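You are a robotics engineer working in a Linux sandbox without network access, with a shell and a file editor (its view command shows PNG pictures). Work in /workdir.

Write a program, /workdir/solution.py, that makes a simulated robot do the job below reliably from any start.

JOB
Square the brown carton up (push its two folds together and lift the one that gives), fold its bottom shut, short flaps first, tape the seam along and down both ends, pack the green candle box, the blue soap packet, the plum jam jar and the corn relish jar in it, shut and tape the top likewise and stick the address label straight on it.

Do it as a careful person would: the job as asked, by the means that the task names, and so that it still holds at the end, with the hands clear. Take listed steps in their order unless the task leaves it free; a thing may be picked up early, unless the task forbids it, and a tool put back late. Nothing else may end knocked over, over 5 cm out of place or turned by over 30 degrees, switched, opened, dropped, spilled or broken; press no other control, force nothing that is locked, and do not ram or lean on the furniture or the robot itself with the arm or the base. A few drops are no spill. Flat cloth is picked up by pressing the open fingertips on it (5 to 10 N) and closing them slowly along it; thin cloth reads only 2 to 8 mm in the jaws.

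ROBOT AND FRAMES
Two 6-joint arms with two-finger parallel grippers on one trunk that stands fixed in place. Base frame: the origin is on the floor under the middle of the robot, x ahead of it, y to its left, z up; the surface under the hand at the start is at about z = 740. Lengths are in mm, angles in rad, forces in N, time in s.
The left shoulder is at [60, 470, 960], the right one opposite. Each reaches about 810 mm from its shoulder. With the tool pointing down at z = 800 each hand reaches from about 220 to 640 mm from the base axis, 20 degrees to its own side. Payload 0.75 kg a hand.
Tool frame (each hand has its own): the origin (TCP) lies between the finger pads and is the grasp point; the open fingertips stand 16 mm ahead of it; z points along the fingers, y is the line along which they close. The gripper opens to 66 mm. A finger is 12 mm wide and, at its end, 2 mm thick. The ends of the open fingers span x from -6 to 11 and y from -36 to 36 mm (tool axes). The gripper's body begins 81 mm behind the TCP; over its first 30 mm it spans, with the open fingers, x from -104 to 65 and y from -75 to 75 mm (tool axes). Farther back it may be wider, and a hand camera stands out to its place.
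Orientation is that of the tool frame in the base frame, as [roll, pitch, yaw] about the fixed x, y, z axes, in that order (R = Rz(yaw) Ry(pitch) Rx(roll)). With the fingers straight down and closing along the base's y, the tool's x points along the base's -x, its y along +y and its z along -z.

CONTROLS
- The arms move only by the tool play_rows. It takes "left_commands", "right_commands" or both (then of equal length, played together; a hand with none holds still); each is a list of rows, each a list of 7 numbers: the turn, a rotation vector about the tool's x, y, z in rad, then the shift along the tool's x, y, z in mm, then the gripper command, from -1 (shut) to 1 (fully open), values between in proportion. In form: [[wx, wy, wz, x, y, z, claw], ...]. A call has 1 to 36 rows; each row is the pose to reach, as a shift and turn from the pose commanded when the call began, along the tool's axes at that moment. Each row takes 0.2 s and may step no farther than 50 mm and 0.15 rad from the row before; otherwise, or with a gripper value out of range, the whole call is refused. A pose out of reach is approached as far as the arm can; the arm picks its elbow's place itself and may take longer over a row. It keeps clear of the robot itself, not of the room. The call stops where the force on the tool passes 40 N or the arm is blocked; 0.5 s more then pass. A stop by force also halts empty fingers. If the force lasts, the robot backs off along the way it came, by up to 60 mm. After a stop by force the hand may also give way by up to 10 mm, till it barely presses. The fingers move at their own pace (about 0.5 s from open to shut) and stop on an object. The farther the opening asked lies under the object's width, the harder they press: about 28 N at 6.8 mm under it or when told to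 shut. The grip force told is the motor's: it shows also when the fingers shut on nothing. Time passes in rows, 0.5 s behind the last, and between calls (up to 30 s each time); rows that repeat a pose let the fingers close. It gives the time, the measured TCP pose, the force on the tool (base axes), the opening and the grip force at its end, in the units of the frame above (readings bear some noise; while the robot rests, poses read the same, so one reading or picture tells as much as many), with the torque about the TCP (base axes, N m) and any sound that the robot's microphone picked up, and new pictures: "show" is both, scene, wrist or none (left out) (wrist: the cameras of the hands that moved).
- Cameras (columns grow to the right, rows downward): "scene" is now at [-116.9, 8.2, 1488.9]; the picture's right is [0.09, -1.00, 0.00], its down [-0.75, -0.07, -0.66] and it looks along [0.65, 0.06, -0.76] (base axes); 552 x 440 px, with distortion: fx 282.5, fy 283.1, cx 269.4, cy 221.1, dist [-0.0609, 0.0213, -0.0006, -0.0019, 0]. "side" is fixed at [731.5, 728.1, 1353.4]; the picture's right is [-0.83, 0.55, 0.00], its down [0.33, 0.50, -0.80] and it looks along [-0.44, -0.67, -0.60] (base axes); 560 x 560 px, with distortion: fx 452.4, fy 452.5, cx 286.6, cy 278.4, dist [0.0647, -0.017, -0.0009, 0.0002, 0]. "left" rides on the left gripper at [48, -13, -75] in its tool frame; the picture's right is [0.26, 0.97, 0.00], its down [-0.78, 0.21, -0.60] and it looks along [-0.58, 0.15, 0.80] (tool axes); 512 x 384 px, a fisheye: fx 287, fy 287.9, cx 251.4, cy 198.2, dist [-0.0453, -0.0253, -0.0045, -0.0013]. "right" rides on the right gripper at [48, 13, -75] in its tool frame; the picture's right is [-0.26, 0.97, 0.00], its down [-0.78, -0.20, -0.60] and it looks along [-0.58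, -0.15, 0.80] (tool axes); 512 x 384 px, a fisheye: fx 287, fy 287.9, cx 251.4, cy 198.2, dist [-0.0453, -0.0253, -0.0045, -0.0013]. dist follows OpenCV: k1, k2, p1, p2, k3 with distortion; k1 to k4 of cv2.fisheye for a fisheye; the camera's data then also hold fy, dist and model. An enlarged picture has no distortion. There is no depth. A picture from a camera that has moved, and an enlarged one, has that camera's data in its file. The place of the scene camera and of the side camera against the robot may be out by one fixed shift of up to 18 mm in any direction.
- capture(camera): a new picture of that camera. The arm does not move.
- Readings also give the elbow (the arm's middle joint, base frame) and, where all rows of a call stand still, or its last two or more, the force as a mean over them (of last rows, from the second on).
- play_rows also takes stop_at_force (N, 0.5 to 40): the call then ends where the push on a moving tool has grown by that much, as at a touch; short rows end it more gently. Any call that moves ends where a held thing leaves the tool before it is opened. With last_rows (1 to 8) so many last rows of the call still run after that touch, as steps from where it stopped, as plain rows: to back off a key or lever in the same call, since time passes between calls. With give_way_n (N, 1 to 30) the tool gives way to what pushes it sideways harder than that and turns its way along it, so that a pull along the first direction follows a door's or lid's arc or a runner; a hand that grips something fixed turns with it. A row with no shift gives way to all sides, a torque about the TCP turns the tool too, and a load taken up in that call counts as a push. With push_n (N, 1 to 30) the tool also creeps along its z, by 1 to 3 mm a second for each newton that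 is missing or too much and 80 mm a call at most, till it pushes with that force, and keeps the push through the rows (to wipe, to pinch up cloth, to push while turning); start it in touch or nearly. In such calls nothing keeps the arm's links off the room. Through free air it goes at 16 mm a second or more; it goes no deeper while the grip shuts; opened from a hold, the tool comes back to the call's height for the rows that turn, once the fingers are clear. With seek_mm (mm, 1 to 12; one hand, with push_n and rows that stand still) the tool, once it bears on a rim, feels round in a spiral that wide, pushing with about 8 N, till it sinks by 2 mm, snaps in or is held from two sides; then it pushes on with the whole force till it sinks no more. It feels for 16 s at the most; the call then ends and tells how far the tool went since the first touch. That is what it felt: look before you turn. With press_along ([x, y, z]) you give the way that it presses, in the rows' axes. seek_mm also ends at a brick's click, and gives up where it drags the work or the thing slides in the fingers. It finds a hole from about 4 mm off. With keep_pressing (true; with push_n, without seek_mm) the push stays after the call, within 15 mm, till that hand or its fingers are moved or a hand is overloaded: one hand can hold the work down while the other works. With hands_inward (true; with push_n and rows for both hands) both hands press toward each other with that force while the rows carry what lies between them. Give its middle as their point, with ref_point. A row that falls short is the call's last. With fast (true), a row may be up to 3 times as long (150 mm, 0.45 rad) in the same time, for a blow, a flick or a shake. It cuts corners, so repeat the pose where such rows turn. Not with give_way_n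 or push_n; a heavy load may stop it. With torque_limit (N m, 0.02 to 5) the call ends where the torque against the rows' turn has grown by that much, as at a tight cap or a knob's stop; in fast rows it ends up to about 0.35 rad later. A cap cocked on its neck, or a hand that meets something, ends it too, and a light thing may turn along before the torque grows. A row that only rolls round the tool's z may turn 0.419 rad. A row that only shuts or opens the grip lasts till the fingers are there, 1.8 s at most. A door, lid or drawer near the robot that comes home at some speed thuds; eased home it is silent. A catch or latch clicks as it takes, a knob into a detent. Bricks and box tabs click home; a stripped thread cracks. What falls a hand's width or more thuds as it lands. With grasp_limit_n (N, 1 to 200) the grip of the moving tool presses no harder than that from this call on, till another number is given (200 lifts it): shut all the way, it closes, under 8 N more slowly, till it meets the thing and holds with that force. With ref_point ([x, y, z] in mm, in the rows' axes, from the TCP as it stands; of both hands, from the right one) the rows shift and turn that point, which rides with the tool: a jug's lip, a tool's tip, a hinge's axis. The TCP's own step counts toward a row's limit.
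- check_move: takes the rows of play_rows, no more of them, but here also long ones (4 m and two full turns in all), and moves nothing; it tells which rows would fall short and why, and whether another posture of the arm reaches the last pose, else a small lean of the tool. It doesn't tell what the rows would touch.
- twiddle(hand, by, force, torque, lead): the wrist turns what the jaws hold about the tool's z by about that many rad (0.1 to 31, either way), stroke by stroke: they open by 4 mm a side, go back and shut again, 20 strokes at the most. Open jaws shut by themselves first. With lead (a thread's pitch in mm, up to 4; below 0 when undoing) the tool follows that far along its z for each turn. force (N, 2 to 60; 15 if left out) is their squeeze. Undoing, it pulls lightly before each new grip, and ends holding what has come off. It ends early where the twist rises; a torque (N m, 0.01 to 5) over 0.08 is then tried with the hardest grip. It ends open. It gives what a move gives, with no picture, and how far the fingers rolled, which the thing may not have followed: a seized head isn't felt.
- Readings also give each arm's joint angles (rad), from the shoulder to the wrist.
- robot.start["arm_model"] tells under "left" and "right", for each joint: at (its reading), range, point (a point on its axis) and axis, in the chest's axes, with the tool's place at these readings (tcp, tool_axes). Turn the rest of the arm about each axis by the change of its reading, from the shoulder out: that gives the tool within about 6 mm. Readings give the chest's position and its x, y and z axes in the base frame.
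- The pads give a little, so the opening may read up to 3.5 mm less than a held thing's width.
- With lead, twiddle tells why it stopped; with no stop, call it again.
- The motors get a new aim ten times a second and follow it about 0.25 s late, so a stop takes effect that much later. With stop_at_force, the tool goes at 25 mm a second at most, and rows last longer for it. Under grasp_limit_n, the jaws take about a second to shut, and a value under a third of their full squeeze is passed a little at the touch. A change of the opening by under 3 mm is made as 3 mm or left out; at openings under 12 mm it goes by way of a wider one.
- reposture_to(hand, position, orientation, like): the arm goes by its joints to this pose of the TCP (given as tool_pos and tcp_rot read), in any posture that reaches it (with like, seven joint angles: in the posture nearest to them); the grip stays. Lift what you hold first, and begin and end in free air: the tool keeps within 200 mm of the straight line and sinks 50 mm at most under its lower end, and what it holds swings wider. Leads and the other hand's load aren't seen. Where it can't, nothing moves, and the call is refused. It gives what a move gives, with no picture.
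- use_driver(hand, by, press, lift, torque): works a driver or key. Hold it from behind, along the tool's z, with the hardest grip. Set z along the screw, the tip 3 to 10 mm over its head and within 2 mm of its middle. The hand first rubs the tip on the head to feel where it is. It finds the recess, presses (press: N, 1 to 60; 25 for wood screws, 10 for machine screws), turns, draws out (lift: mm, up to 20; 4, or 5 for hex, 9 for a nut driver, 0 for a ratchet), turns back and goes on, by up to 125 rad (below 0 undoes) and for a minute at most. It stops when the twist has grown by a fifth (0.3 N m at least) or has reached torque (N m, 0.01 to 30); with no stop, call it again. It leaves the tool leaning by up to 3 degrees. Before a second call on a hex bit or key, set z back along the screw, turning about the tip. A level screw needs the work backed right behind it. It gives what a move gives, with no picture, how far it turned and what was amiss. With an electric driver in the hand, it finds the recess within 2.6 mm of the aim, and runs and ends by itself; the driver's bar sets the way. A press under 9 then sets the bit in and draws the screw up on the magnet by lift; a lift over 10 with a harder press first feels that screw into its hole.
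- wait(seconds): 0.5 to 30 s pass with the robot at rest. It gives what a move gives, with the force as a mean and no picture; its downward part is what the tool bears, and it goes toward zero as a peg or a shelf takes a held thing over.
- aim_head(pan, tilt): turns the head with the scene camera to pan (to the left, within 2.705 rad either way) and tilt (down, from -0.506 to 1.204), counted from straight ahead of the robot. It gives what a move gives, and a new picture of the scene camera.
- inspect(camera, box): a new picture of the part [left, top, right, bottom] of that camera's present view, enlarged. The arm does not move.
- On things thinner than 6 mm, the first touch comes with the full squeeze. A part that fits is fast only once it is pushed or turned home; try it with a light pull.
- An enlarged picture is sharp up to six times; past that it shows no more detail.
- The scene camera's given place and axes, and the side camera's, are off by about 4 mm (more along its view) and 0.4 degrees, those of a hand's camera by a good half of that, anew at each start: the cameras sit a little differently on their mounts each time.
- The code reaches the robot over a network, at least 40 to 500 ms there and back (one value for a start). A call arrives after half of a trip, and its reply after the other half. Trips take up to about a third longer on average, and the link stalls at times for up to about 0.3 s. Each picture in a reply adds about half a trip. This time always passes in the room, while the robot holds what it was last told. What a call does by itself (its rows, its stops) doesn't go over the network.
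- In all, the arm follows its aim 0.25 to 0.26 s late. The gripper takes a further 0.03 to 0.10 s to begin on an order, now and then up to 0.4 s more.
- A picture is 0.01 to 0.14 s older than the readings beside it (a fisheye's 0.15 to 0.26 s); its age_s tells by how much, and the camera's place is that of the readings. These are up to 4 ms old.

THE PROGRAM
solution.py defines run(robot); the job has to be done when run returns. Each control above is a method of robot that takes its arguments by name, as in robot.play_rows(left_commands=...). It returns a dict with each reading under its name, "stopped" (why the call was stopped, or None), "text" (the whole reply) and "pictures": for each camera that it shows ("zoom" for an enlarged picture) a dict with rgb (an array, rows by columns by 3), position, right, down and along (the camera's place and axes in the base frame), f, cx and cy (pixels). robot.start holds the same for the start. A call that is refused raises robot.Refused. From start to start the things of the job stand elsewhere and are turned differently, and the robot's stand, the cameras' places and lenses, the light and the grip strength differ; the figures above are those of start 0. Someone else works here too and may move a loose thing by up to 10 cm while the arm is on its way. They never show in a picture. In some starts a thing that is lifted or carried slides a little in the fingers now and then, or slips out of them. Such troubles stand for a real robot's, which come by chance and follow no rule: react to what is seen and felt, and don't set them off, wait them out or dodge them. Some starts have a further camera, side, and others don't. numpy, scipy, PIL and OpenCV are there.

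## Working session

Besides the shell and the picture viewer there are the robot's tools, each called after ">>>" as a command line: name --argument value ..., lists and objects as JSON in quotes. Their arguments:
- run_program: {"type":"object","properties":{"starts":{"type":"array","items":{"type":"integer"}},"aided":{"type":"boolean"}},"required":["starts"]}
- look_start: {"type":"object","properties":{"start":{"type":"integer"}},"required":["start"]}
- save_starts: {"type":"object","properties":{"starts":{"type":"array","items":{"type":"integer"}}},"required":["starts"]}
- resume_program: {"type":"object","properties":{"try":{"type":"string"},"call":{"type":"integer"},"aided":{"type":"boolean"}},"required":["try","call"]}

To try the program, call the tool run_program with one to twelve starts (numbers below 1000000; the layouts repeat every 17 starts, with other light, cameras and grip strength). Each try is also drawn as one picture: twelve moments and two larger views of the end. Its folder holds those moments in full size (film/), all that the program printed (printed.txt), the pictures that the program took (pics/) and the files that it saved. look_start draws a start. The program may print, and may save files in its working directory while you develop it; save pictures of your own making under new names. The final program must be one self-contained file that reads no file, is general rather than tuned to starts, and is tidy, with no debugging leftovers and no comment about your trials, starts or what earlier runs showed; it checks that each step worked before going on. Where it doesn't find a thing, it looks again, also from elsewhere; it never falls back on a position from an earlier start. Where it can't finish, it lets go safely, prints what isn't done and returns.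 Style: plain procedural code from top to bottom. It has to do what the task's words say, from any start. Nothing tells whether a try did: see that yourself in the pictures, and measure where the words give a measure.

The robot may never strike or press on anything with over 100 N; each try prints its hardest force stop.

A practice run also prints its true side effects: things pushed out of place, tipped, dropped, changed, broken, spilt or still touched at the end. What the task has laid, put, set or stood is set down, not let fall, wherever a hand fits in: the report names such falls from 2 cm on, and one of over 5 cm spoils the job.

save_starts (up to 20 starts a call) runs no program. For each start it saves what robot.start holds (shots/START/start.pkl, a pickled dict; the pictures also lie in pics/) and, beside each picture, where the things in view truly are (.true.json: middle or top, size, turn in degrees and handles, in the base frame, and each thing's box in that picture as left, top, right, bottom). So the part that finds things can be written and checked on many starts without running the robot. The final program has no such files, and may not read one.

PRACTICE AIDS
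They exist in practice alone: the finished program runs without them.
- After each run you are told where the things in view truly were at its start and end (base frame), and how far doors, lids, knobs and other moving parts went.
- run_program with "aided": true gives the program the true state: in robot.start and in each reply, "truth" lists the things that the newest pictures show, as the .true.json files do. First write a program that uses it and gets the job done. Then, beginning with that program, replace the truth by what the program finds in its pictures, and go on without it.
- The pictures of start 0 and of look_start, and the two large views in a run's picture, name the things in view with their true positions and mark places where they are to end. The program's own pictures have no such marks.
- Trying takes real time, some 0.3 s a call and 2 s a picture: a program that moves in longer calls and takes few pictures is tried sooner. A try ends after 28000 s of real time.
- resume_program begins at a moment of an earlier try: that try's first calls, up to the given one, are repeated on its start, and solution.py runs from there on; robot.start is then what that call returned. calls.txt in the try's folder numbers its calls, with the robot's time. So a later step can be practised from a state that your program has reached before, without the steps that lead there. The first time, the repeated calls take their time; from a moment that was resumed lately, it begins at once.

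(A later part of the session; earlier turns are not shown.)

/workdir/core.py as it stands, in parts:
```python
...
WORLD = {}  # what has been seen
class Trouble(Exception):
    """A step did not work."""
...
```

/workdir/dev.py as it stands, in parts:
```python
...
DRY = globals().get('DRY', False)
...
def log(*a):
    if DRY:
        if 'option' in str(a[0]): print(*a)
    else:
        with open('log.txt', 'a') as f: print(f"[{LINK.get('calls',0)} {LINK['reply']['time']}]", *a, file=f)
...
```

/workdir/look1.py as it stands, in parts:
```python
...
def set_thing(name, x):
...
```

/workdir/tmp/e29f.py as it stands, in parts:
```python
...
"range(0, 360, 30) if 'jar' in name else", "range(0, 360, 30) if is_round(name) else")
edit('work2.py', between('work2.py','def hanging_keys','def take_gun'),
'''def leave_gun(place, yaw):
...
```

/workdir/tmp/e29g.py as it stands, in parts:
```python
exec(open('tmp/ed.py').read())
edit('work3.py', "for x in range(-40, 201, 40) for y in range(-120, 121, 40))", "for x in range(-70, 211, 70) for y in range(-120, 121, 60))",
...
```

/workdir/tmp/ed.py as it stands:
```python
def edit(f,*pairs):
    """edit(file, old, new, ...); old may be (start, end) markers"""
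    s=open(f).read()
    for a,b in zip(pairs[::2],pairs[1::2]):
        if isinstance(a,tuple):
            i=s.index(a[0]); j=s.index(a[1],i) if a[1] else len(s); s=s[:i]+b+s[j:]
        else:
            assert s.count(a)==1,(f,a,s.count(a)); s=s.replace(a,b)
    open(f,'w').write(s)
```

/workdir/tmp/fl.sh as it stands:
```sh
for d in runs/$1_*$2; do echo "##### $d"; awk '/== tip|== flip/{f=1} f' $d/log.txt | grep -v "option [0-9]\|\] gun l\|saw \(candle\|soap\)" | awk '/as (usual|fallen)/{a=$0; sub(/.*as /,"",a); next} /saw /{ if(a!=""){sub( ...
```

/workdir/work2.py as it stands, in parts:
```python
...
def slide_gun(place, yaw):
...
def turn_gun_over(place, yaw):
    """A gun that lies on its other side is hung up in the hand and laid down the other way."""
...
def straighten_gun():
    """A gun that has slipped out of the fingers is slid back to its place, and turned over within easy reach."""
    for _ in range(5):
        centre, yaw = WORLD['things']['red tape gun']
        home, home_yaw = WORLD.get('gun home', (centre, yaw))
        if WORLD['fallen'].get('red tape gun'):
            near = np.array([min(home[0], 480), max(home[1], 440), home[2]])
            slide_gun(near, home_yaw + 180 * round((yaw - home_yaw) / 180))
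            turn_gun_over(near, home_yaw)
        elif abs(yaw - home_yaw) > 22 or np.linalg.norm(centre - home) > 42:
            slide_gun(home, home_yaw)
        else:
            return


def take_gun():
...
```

>>> run_program --starts '[266,265,270,264]' --aided true

```text
start 266: the program ran to its end; ended at 230 s after 123 calls; force stops 0; side effects: none; picture: runs/148_start266/film.png
truly, at the start (base frame, mm): brown carton middle [322.0, 52.0, 742.0], turned -80.0 degrees; green candle box middle [359.0, 437.0, 760.0], turned -92.0 degrees; brown carton inside top [278.0, 45.0, 828.0], turned -80.0 degrees; blue soap packet middle [363.0, 340.0, 755.0], turned -1.0 degrees; plum jam jar middle [282.0, 440.0, 773.0], turned -179.0 degrees; corn relish jar middle [273.0, 312.0, 773.0], turned -25.0 degrees; address label middle [407.0, -308.0, 815.0], turned -123.0 degrees; brown carton front bottom flap middle [229.0, 37.0, 742.0], turned to 0.0 degrees (shut 90.0, open 0.0); brown carton left wall middle [316.0, 87.0, 749.0], turned to 2.0 degrees (shut 90.0, open 0.0); brown carton left bottom flap middle [227.0, 72.0, 749.0], turned to 0.0 degrees (shut 90.0, open 0.0); brown carton back wall middle [351.0, -115.0, 752.0], turned to 178.0 degrees (shut 90.0, open 0.0); brown carton back bottom flap middle [258.0, -131.0, 752.0], turned to 0.0 degrees (shut 90.0, open 0.0); red tape gun middle [517.0, 445.0, 769.0], turned -100.0 degrees; brown carton right wall middle [356.0, -150.0, 745.0], turned to 2.0 degrees (shut 90.0, open 0.0); brown carton right bottom flap middle [268.0, -165.0, 745.0], turned to -0.0 degrees (shut 90.0, open 0.0); brown carton front top flap middle [414.0, 68.0, 742.0], turned to 0.0 degrees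 (shut 90.0, open 0.0)
truly, at the end (base frame, mm): brown carton middle [322.0, 52.0, 742.0], turned -80.0 degrees; green candle box middle [359.0, 437.0, 760.0], turned -92.0 degrees; brown carton inside top [278.0, 45.0, 828.0], turned -80.0 degrees; blue soap packet middle [346.0, 315.0, 755.0], turned -33.0 degrees; plum jam jar middle [282.0, 440.0, 773.0], turned -179.0 degrees; corn relish jar middle [273.0, 312.0, 773.0], turned -25.0 degrees; address label middle [407.0, -308.0, 815.0], turned -123.0 degrees; red tape gun middle [480.0, 456.0, 769.0], turned -102.0 degrees; label feeder middle [429.0, -322.0, 777.0], turned -123.0 degrees
truly, parts that move: brown carton front bottom flap turns from 90 (shut) to 0 (open) degrees: 0 at the start, 0 to 0 on the way, 0 at the end; brown carton left wall turns from 90 (shut) to 0 (open) degrees: 2 at the start, 2 to 2 on the way, 2 at the end; brown carton left bottom flap turns from 90 (shut) to 0 (open) degrees: 0 at the start, 0 to 0 on the way, 0 at the end; brown carton back wall turns from 90 (shut) to 0 (open) degrees: 178 at the start, 178 to 178 on the way, 178 at the end; brown carton back bottom flap turns from 90 (shut) to 0 (open) degrees: 0 at the start, 0 to 0 on the way, 0 at the end; brown carton right wall turns from 90 (shut) to 0 (open) degrees: 2 at the start, 2 to 2 on the way, 2 at the end; brown carton right bottom flap turns from 90 (shut) to 0 (open) degrees: -0 at the start, -0 to -0 on the way, -0 at the end; brown carton front top flap turns from 90 (shut) to 0 (open) degrees: 0 at the start, 0 to 0 on the way, 0 at the end
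done 227.7

start 265: the program ran to its end; ended at 303 s after 134 calls; force stops 1, the hardest at 40 N; side effects: none; picture: runs/148_start265/film.png
truly, at the start (base frame, mm): brown carton middle [458.0, -57.0, 742.0], turned -93.0 degrees; green candle box middle [422.0, 253.0, 760.0], turned -20.0 degrees; brown carton inside top [413.0, -55.0, 828.0], turned -93.0 degrees; blue soap packet middle [459.0, 398.0, 755.0], turned 127.0 degrees; plum jam jar middle [347.0, 357.0, 773.0], turned 126.0 degrees; corn relish jar middle [340.0, 148.0, 773.0], turned -83.0 degrees; address label middle [463.0, -422.0, 815.0], turned -121.0 degrees; brown carton left bottom flap middle [369.0, -18.0, 749.0], turned to 0.0 degrees (shut 90.0, open 0.0); brown carton front bottom flap middle [364.0, -53.0, 742.0], turned to 0.0 degrees (shut 90.0, open 0.0); brown carton back bottom flap middle [356.0, -222.0, 752.0], turned to 0.0 degrees (shut 90.0, open 0.0); brown carton left wall middle [459.0, -22.0, 749.0], turned to 2.0 degrees (shut 90.0, open 0.0); brown carton right bottom flap middle [359.0, -258.0, 745.0], turned to -0.0 degrees (shut 90.0, open 0.0); brown carton back wall middle [450.0, -226.0, 752.0], turned to 178.0 degrees (shut 90.0, open 0.0); red tape gun middle [620.0, 272.0, 769.0], turned -94.0 degrees; brown carton right wall middle [449.0, -262.0, 745.0], turned to 2.0 degrees (shut 90.0, open 0.0); brown carton left top flap middle [549.0, -25.0, 749.0], turned to 0.0 degrees (shut 90.0, open 0.0)
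truly, at the end (base frame, mm): brown carton middle [458.0, -57.0, 742.0], turned -93.0 degrees; green candle box middle [412.0, 255.0, 760.0], turned -16.0 degrees; brown carton inside top [413.0, -55.0, 828.0], turned -93.0 degrees; blue soap packet middle [389.0, 421.0, 755.0], turned 163.0 degrees; plum jam jar middle [347.0, 357.0, 773.0], turned 126.0 degrees; corn relish jar middle [340.0, 148.0, 773.0], turned -83.0 degrees; address label middle [463.0, -422.0, 815.0], turned -121.0 degrees; label feeder middle [485.0, -435.0, 777.0], turned -121.0 degrees; red tape gun middle [592.0, 483.0, 769.0], turned 113.0 degrees; brown carton right bottom flap middle [359.0, -258.0, 745.0], turned to -0.0 degrees (shut 90.0, open 0.0)
truly, parts that move: brown carton left bottom flap turns from 90 (shut) to 0 (open) degrees: 0 at the start, 0 to 0 on the way, 0 at the end; brown carton front bottom flap turns from 90 (shut) to 0 (open) degrees: 0 at the start, 0 to 0 on the way, 0 at the end; brown carton back bottom flap turns from 90 (shut) to 0 (open) degrees: 0 at the start, 0 to 0 on the way, 0 at the end; brown carton left wall turns from 90 (shut) to 0 (open) degrees: 2 at the start, 2 to 2 on the way, 2 at the end; brown carton right bottom flap turns from 90 (shut) to 0 (open) degrees: -0 at the start, -0 to -0 on the way, -0 at the end; brown carton back wall turns from 90 (shut) to 0 (open) degrees: 178 at the start, 178 to 178 on the way, 178 at the end; brown carton right wall turns from 90 (shut) to 0 (open) degrees: 2 at the start, 2 to 2 on the way, 2 at the end; brown carton left top flap turns from 90 (shut) to 0 (open) degrees: 0 at the start, 0 to 0 on the way, 0 at the end
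done 299.7

start 270: the program ran to its end; ended at 276 s after 138 calls; force stops 0; side effects: none; picture: runs/148_start270/film.png
truly, at the start (base frame, mm): brown carton middle [345.0, 48.0, 742.0], turned -75.0 degrees; green candle box middle [300.0, 455.0, 760.0], turned -8.0 degrees; brown carton inside top [302.0, 36.0, 828.0], turned -75.0 degrees; blue soap packet middle [450.0, 298.0, 755.0], turned -113.0 degrees; plum jam jar middle [313.0, 335.0, 773.0], turned -75.0 degrees; corn relish jar middle [274.0, 252.0, 773.0], turned -113.0 degrees; address label middle [401.0, -343.0, 815.0], turned -126.0 degrees; brown carton back wall middle [389.0, -116.0, 752.0], turned to 178.0 degrees (shut 90.0, open 0.0); brown carton left wall middle [336.0, 81.0, 749.0], turned to 2.0 degrees (shut 90.0, open 0.0); brown carton front bottom flap middle [254.0, 23.0, 742.0], turned to 0.0 degrees (shut 90.0, open 0.0); brown carton back bottom flap middle [299.0, -141.0, 752.0], turned to 0.0 degrees (shut 90.0, open 0.0); brown carton left bottom flap middle [249.0, 58.0, 749.0], turned to 0.0 degrees (shut 90.0, open 0.0); brown carton front top flap middle [435.0, 72.0, 742.0], turned to 0.0 degrees (shut 90.0, open 0.0); brown carton right wall middle [398.0, -151.0, 745.0], turned to 2.0 degrees (shut 90.0, open 0.0); brown carton back top flap middle [480.0, -92.0, 752.0], turned to 0.0 degrees (shut 90.0, open 0.0); brown carton left top flap middle [422.0, 105.0, 749.0], turned to 0.0 degrees (shut 90.0, open 0.0)
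truly, at the end (base frame, mm): brown carton middle [345.0, 48.0, 742.0], turned -75.0 degrees; green candle box middle [300.0, 455.0, 760.0], turned -8.0 degrees; brown carton inside top [302.0, 36.0, 828.0], turned -75.0 degrees; blue soap packet middle [422.0, 262.0, 755.0], turned -116.0 degrees; plum jam jar middle [313.0, 335.0, 773.0], turned -75.0 degrees; corn relish jar middle [274.0, 252.0, 773.0], turned -113.0 degrees; address label middle [401.0, -343.0, 815.0], turned -126.0 degrees; label feeder middle [421.0, -358.0, 777.0], turned -126.0 degrees
truly, parts that move: brown carton back wall turns from 90 (shut) to 0 (open) degrees: 178 at the start, 178 to 178 on the way, 178 at the end; brown carton left wall turns from 90 (shut) to 0 (open) degrees: 2 at the start, 2 to 2 on the way, 2 at the end; brown carton front bottom flap turns from 90 (shut) to 0 (open) degrees: 0 at the start, 0 to 0 on the way, 0 at the end; brown carton back bottom flap turns from 90 (shut) to 0 (open) degrees: 0 at the start, 0 to 0 on the way, 0 at the end; brown carton left bottom flap turns from 90 (shut) to 0 (open) degrees: 0 at the start, 0 to 0 on the way, 0 at the end; brown carton front top flap turns from 90 (shut) to 0 (open) degrees: 0 at the start, 0 to 0 on the way, 0 at the end; brown carton right wall turns from 90 (shut) to 0 (open) degrees: 2 at the start, 2 to 2 on the way, 2 at the end; brown carton back top flap turns from 90 (shut) to 0 (open) degrees: 0 at the start, 0 to 0 on the way, 0 at the end
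done 273.2

start 264: the program ran to its end; ended at 251 s after 142 calls; force stops 0; side effects: none; picture: runs/148_start264/film.png
truly, at the start (base frame, mm): green candle box middle [473.0, 333.0, 760.0], turned -102.0 degrees; brown carton inside top [424.0, -68.0, 828.0], turned -109.0 degrees; blue soap packet middle [472.0, 110.0, 755.0], turned -12.0 degrees; plum jam jar middle [369.0, 322.0, 773.0], turned -14.0 degrees; corn relish jar middle [360.0, 135.0, 773.0], turned 38.0 degrees; address label middle [574.0, -412.0, 815.0], turned -79.0 degrees; brown carton back bottom flap middle [322.0, -213.0, 752.0], turned to 0.0 degrees (shut 90.0, open 0.0); brown carton front bottom flap middle [377.0, -52.0, 742.0], turned to 0.0 degrees (shut 90.0, open 0.0); brown carton left bottom flap middle [392.0, -20.0, 749.0], turned to 0.0 degrees (shut 90.0, open 0.0); brown carton right bottom flap middle [315.0, -247.0, 745.0], turned to -0.0 degrees (shut 90.0, open 0.0); brown carton back wall middle [411.0, -243.0, 752.0], turned to 178.0 degrees (shut 90.0, open 0.0); brown carton left wall middle [477.0, -49.0, 749.0], turned to 2.0 degrees (shut 90.0, open 0.0); brown carton right wall middle [400.0, -276.0, 745.0], turned to 2.0 degrees (shut 90.0, open 0.0); brown carton back top flap middle [500.0, -273.0, 752.0], turned to 0.0 degrees (shut 90.0, open 0.0); brown carton front top flap middle [555.0, -112.0, 742.0], turned to 0.0 degrees (shut 90.0, open 0.0); brown carton left top flap middle [562.0, -78.0, 749.0], turned to 0.0 degrees (shut 90.0, open 0.0)
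truly, at the end (base frame, mm): green candle box middle [427.0, 335.0, 760.0], turned -88.0 degrees; brown carton inside top [424.0, -68.0, 828.0], turned -109.0 degrees; blue soap packet middle [472.0, 110.0, 755.0], turned -12.0 degrees; plum jam jar middle [369.0, 322.0, 773.0], turned -14.0 degrees; corn relish jar middle [360.0, 135.0, 773.0], turned 38.0 degrees; address label middle [574.0, -412.0, 815.0], turned -79.0 degrees; red tape gun middle [526.0, 482.0, 785.0], turned -58.0 degrees; brown carton right wall middle [400.0, -276.0, 745.0], turned to 2.0 degrees (shut 90.0, open 0.0); label feeder middle [599.0, -407.0, 777.0], turned -79.0 degrees; brown carton right top flap middle [485.0, -305.0, 745.0], turned to -0.0 degrees (shut 90.0, open 0.0); brown carton right bottom flap middle [315.0, -247.0, 745.0], turned to -0.0 degrees (shut 90.0, open 0.0)
truly, parts that move: brown carton back bottom flap turns from 90 (shut) to 0 (open) degrees: 0 at the start, 0 to 0 on the way, 0 at the end; brown carton front bottom flap turns from 90 (shut) to 0 (open) degrees: 0 at the start, 0 to 0 on the way, 0 at the end; brown carton left bottom flap turns from 90 (shut) to 0 (open) degrees: 0 at the start, 0 to 0 on the way, 0 at the end; brown carton right bottom flap turns from 90 (shut) to 0 (open) degrees: -0 at the start, -0 to -0 on the way, -0 at the end; brown carton back wall turns from 90 (shut) to 0 (open) degrees: 178 at the start, 178 to 178 on the way, 178 at the end; brown carton left wall turns from 90 (shut) to 0 (open) degrees: 2 at the start, 2 to 2 on the way, 2 at the end; brown carton right wall turns from 90 (shut) to 0 (open) degrees: 2 at the start, 2 to 2 on the way, 2 at the end; brown carton back top flap turns from 90 (shut) to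 0 (open) degrees: 0 at the start, 0 to 0 on the way, 0 at the end
done 248.2
```

```bash
cd /workdir && for s in 266 265 270 264; do bash tmp/fl.sh 148 $s | sed 's/{\[/[/; s/yaw: //; s/tilt: /t/; s/}//; s/true red tape gun//' | cut -c1-135 | grep -v "saw \(jam\|relish\)" | awk '{k=$1 $3; if(k!=p) print; p=k}' | head -44; done
```

```text
##### runs/148_start266
[47 96.3] == flip
[71 136.7]  [477, 398, 941], -102, t81, z: [785, 1098], tcp [ 465.3 430.4 1067.1]
[73 139.8]  [529, 478, 945], -111, t81, z: [789, 1102], tcp [ 522.7 511.3 1070.7]
[75 142.5]  [531, 475, 893], 68, t103, z: [737, 1050], tcp [ 506.1 464. 1020.1]
[77 148]  [525, 448, 767], 69, t176, z: [727, 807], tcp [466.2 346.4 776.2]
[81 156.7] saw tape [527. 461. 67.] m 0.57 fallen [525, 449, 767], 69, t176
[85 162.6] saw tape [496. 467. 68.] m 0.38 usual [525, 449, 767], 69, t176
[85 162.6] ends 0.2129668 028928513
[86 162.6] saw tape [527. 462. 67.] m 0.61 fallen [525, 449, 767], 69, t176
[86 162.6] == mend
[87 162.6] saw tape [527. 462. 67.] m 0.62 fallen [525, 449, 767], 69, t176
[90 168.9] saw tape [529. 467. 70.] m 0.88 fallen [525, 449, 767], 69, t176
[99 184.2] saw tape [481. 439. 76.] m 0.68 fallen [480, 427, 767], 78, t176
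[102 189.5] saw tape [479. 431. 78.] m 0.85 fallen [480, 427, 767], 78, t176
[107 201]  [496, 504, 947], 78, t102, z: [790, 1103], tcp [ 473.7 483.4 1070.7]
[109 203.3]  [479, 422, 942], 80, t102, z: [786, 1098], tcp [ 456.9 400.3 1066.3]
[111 206]  [479, 423, 894], -102, t81, z: [737, 1050], tcp [ 464.6 447.3 1018. ]
[113 211.5]  [483, 456, 771], -101, t3, z: [734, 809], tcp [487.1 570.7 772.6]
[117 221.4] saw tape [485. 458. -85.] m 0.35 fallen [480, 456, 769], -102, t0
[121 227.7] saw tape [ 479. 452. -101.] m 0.81 usual [480, 456, 769], -102, t0
[122 227.7] ===== end
##### runs/148_start265
[47 111.4] == flip
[70 163.3]  [482, 404, 942], -96, t84, z: [786, 1099], tcp [ 467.4 429.3 1069.3]
[72 167.1]  [527, 493, 943], -109, t84, z: [786, 1099], tcp [ 517.5 519.8 1069.5]
[74 170.4]  [529, 489, 892], 76, t106, z: [736, 1048], tcp [ 506.6 467.9 1018.4]
[76 176.6]  [526, 459, 767], 76, t176, z: [728, 807], tcp [479.8 345.2 778.7]
[80 187.6] saw tape [525. 464. 72.] m 0.72 fallen [523, 459, 767], 76, t176
[84 196.6] saw tape [585. 590. 80.] m 0.29 usual [521, 459, 767], 75, t176
[84 196.6] ends 0 083333336
[85 196.6] saw tape [522. 463. 71.] m 0.74 fallen [519, 459, 767], 75, t176
[85 196.6] == mend
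[86 196.6] saw tape [521. 465. 71.] m 0.66 fallen [518, 460, 767], 75, t175
[89 204.3] saw tape [533. 519. 75.] m 0.26 fallen [516, 459, 767], 75, t175
[91 210] saw tape [517. 462. 71.] m 0.69 fallen [514, 459, 767], 75, t176
[94 217.1] saw tape [529. 520. 74.] m 0.27 fallen [511, 459, 767], 74, t175
[105 236.8] saw tape [473. 444. 79.] m 0.61 fallen [471, 437, 767], 83, t175
[108 245.8] saw tape [466. 409. 83.] m 0.35 fallen [469, 436, 767], 83, t176
[110 253.2] saw tape [453. 417. 84.] m 0.40 fallen [466, 436, 767], 82, t175
[113 259.4] saw tape [461. 424. 83.] m 0.60 fallen [466, 435, 767], 82, t176
[119 273.2]  [468, 504, 930], 88, t102, z: [773, 1088], tcp [ 450.3 477. 1065.6]
[121 276.2]  [476, 420, 929], 91, t102, z: [772, 1087], tcp [ 458.5 392.1 1064.9]
[123 279.8]  [470, 468, 887], 107, t106, z: [727, 1048], tcp [ 463.5 433.9 1017.3]
[124 279.8] !! [stopped in row 5 (left hand): the force on the tool passed its limit at 40 N (the readings are from after the stop); th
[124 282.1] TROUBLE stopped in row 5 (left hand): the force on the tool passed its limit at 40 N (the readings are from after the stop)
[133 299.7] ===== end
##### runs/148_start270
[49 103.8] == flip
[72 146.3]  [502, 409, 941], -81, t83, z: [785, 1097], tcp [ 484.2 428.8 1070.5]
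[75 155.5]  [467, 434, 939], 109, t85, z: [783, 1095], tcp [ 494.3 420.4 1071.2]
[77 158.1]  [481, 430, 887], -53, t109, z: [728, 1046], tcp [ 476.6 463.7 1016.3]
[79 163.6]  [458, 461, 767], -66, t176, z: [727, 808], tcp [426.5 578.2 775.2]
[83 172.9] saw tape [465. 459. -62.] m 0.68 fallen [461, 463, 767], -66, t176
[87 178.7] saw tape [467. 459. -93.] m 0.38 usual [464, 465, 768], -66, t174
[87 178.7] ends 0.2839567 0.14351095
[88 178.7] saw tape [465. 460. -63.] m 0.66 fallen [464, 465, 767], -67, t175
[88 178.7] == mend
[89 178.7] saw tape [468. 462. -62.] m 0.70 fallen [462, 465, 767], -67, t176
[92 184.4] saw tape [473. 448. -66.] m 0.76 fallen [464, 466, 767], -67, t176
[101 199.2] saw tape [479. 463. -77.] m 0.63 fallen [477, 463, 767], -81, t176
[104 204.7] saw tape [483. 459. -81.] m 0.89 fallen [479, 464, 767], -82, t175
[110 216.4]  [492, 400, 946], -76, t96, z: [790, 1103], tcp [ 509.4 416.5 1070.2]
[113 225.6]  [487, 411, 946], 95, t97, z: [790, 1102], tcp [ 475.1 391. 1069.7]
[115 228.2]  [487, 407, 891], -80, t72, z: [736, 1046], tcp [ 466.2 439.7 1009.5]
[117 233.6]  [479, 455, 773], -81, t6, z: [728, 818], tcp [447.2 562.3 770.6]
[121 243.4] saw tape [489. 455. -60.] m 0.43 fallen [479, 457, 769], -81, t0
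[125 249.6] saw tape [483. 451. -80.] m 0.75 usual [479, 457, 769], -81, t0
[137 273.2] ===== end
##### runs/148_start264
[47 94.3] == flip
[69 138.9]  [501, 413, 948], -78, t87, z: [793, 1103], tcp [ 483.5 423.7 1071.2]
[72 148.1]  [471, 436, 948], 109, t86, z: [792, 1104], tcp [ 499.2 420.9 1071.2]
[74 150.7]  [473, 433, 888], -54, t110, z: [731, 1044], tcp [ 473.8 462.2 1009.3]
[76 156.1]  [454, 464, 788], -60, t165, z: [718, 859], tcp [418.2 568.2 778.4]
[80 165.3] saw tape [461. 454. -57.] m 0.21 fallen [458, 467, 779], -61, t154
[81 165.3] saw tape [468. 457. -54.] m 0.27 fallen [458, 467, 779], -61, t154
[82 165.3] saw tape [464. 459. -55.] m 0.35 fallen [458, 467, 779], -61, t154
[86 170.7] saw tape [464. 455. -59.] m 0.45 fallen [458, 467, 779], -61, t154
[90 176.3] saw tape [453. 399. 40.] m 0.23 usual [458, 467, 779], -61, t154
[90 176.3] ends 0.8643536 0.37557104
[91 176.3] saw tape [460. 458. -57.] m 0.24 fallen [458, 467, 779], -61, t154
[92 176.3] saw tape [453. 450. -61.] m 0.22 fallen [458, 467, 779], -61, t154
[93 176.3] saw tape [466. 458. -54.] m 0.32 fallen [458, 467, 779], -61, t154
[93 176.3] == mend
[94 176.3] saw tape [460. 458. -57.] m 0.24 fallen [458, 467, 779], -61, t154
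[95 176.3] saw tape [466. 458. -54.] m 0.26 fallen [458, 467, 779], -61, t154
[96 176.3] saw tape [467. 458. -54.] m 0.34 fallen [458, 467, 779], -61, t154
[99 182.2] saw tape [466. 447. -62.] m 0.34 fallen [458, 467, 779], -61, t154
[106 193.5] saw tape [460. 456. -54.] m 0.26 fallen [456, 465, 779], -59, t154
[107 193.5] saw tape [462. 457. -53.] m 0.34 fallen [456, 465, 779], -59, t154
[110 198.7] saw tape [464. 446. -59.] m 0.33 fallen [456, 465, 779], -59, t154
[120 214.2] saw tape [477. 452. -68.] m 0.42 fallen [477, 459, 778], -74, t155
[123 220] saw tape [489. 451. -70.] m 0.27 fallen [477, 459, 778], -74, t155
[125 224.7] saw tape [477. 451. -68.] m 0.42 fallen [477, 459, 778], -74, t155
[128 230.5] saw tape [490. 451. -70.] m 0.27 fallen [477, 459, 778], -74, t155
[134 239.8] saw tape [543. 486. -24.] m 0.25 fallen [526, 482, 785], -58, t68
[135 239.8] saw tape [544. 488. -24.] m 0.40 fallen [526, 482, 785], -58, t68
[135 239.8] TROUBLE the left hand cannot get at its work check_gun:2666 straighten_gun:1806 turn_gun_over:2870 turn_gun_over:1791 grip:
[141 248.2] ===== end
```

```bash
cd /workdir && export OMP_NUM_THREADS=1 && python3 - <<'E'
exec(open('tmp/ed.py').read())
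edit('work2.py',"near = np.array([min(home[0], 480), max(home[1], 440), home[2]])","near = np.array([min(home[0], 480), np.clip(440, home[1], home[1] + 100), home[2]])",
"""            slide_gun(home, home_yaw)
        else:
            return
""","""            slide_gun(home, home_yaw)
        else:
            return
    raise Trouble('the tape gun does not stay in its place')
""")
E
cat > tmp/reach30.py <<'E'
exec(open('tmp/reach29.py').read().split("set_thing('red tape gun',[600")[0])
n='red tape gun'; WORLD['fallen'][n]=True
for h,hy in (((480,372),-94),((480,330),-76),((480,330),-100)):
    for yaw in (hy-3,hy+3,hy+177,hy-177):
        set_thing(n,[*h,yaw])
        try: turn_gun_over(np.array([*h,769.]),hy)
        except Stop: pass
    print(h)
E
mv exp.py old/exp30.py; python3 tmp/reach30.py | tail -3; python3 final.py go && (time python3 dry.py | grep -v option | tail -22 | cut -c1-170)
```

```text
2:34(t9,s99,b0.9)  2:34(t9,s99,b0.9)  0:35(t9,s99,b0.9)  0:35(t9,s99,b0.9)  (480, 372)
1:34(t11,s99,b0.6)  1:34(t11,s99,b0.6)  0:35(t9,s99,b0.6)  0:35(t9,s99,b0.6)  (480, 330)
2:34(t9,s99,b0.9)  2:34(t9,s99,b0.9)  0:35(t9,s99,b0.9)  0:35(t9,s99,b0.9)  (480, 330)
undefined set()
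unused {'run'}
long [] lines 2665 semicolons []
differs from source: ['@@ -543 +543 @@', "-    return {'position': np.array(raw['position'], float), 'f': f, 'middle': middle, 'axes': np.c_[raw['right'], raw['down'], raw['along']], 'rgb': rg", "+    return {'position': np.array(raw['position'], float), 'f': f, 'middle': middle, 'axes': np.c_[raw['right'], raw['down'], raw['along']], 'size': n"]
--- 0: 316 calls 795.0 s, cpu 7 lay_label:l(arm=-12)
--- 1: 320 calls 802.2 s, cpu 7 lay_label:l(arm=-12)
--- 2: 331 calls 842.6 s, cpu 7 lay_label:l(arm=-12)
--- 3: 330 calls 834.8 s, cpu 8 pack,'blue soap packet':l7(carton=-1) lay_label:l(arm=-12)
--- 4: 329 calls 835.8 s, cpu 7 pack,'green candle box':l8(jam=-3) pack,'blue soap packet':l7(stand=-18) lay_label:l(arm=-12)
--- 5: 336 calls 828.8 s, cpu 8 lay_label:l(arm=-12)
--- 6: 334 calls 839.8 s, cpu 8 pack,'green candle box':l8(relish=-3) lay_label:l(arm=-13)
--- 7: 310 calls 788.8 s, cpu 7 lay_label:l(arm=-12)
--- 8: 322 calls 830.2 s, cpu 8 lay_label:l(arm=-14)
--- 9: 328 calls 826.8 s, cpu 7 lay_label:l(arm=-12)
--- 10: 342 calls 847.0 s, cpu 9 open_carton:r(feeder=-17) lay_label:l(arm=-12)
--- 11: 331 calls 835.2 s, cpu 9 open_carton:r(feeder=-17) pack,'green candle box':l8(jam=-5) lay_label:l(arm=-13)
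--- 12: 322 calls 801.8 s, cpu 7 lay_label:l(arm=-12)
--- 13: 314 calls 804.6 s, cpu 7 lay_label:l(arm=-12)
--- 14: 328 calls 829.6 s, cpu 9 pack,'green candle box':l8(jam=-6) lay_label:l(arm=-12)
--- 15: 337 calls 845.8 s, cpu 9 lay_label:l(arm=-13)
--- 16: 312 calls 787.8 s, cpu 7 turn_over:r(table=-8,feeder=-7) lay_label:l(arm=-12)
real	1m8.465s
user	2m8.509s
sys	0m0.718s
```

```bash
cd /workdir && cmp solution.py final_solution.py && cp solution.py final_149.py && grep -c "log(\|DRY\|truth" solution.py; mkdir -p old/ctx30b && cp core.py model.py sight.py look1.py work?.py dev.py old/ctx30b/
```

```text
1
```

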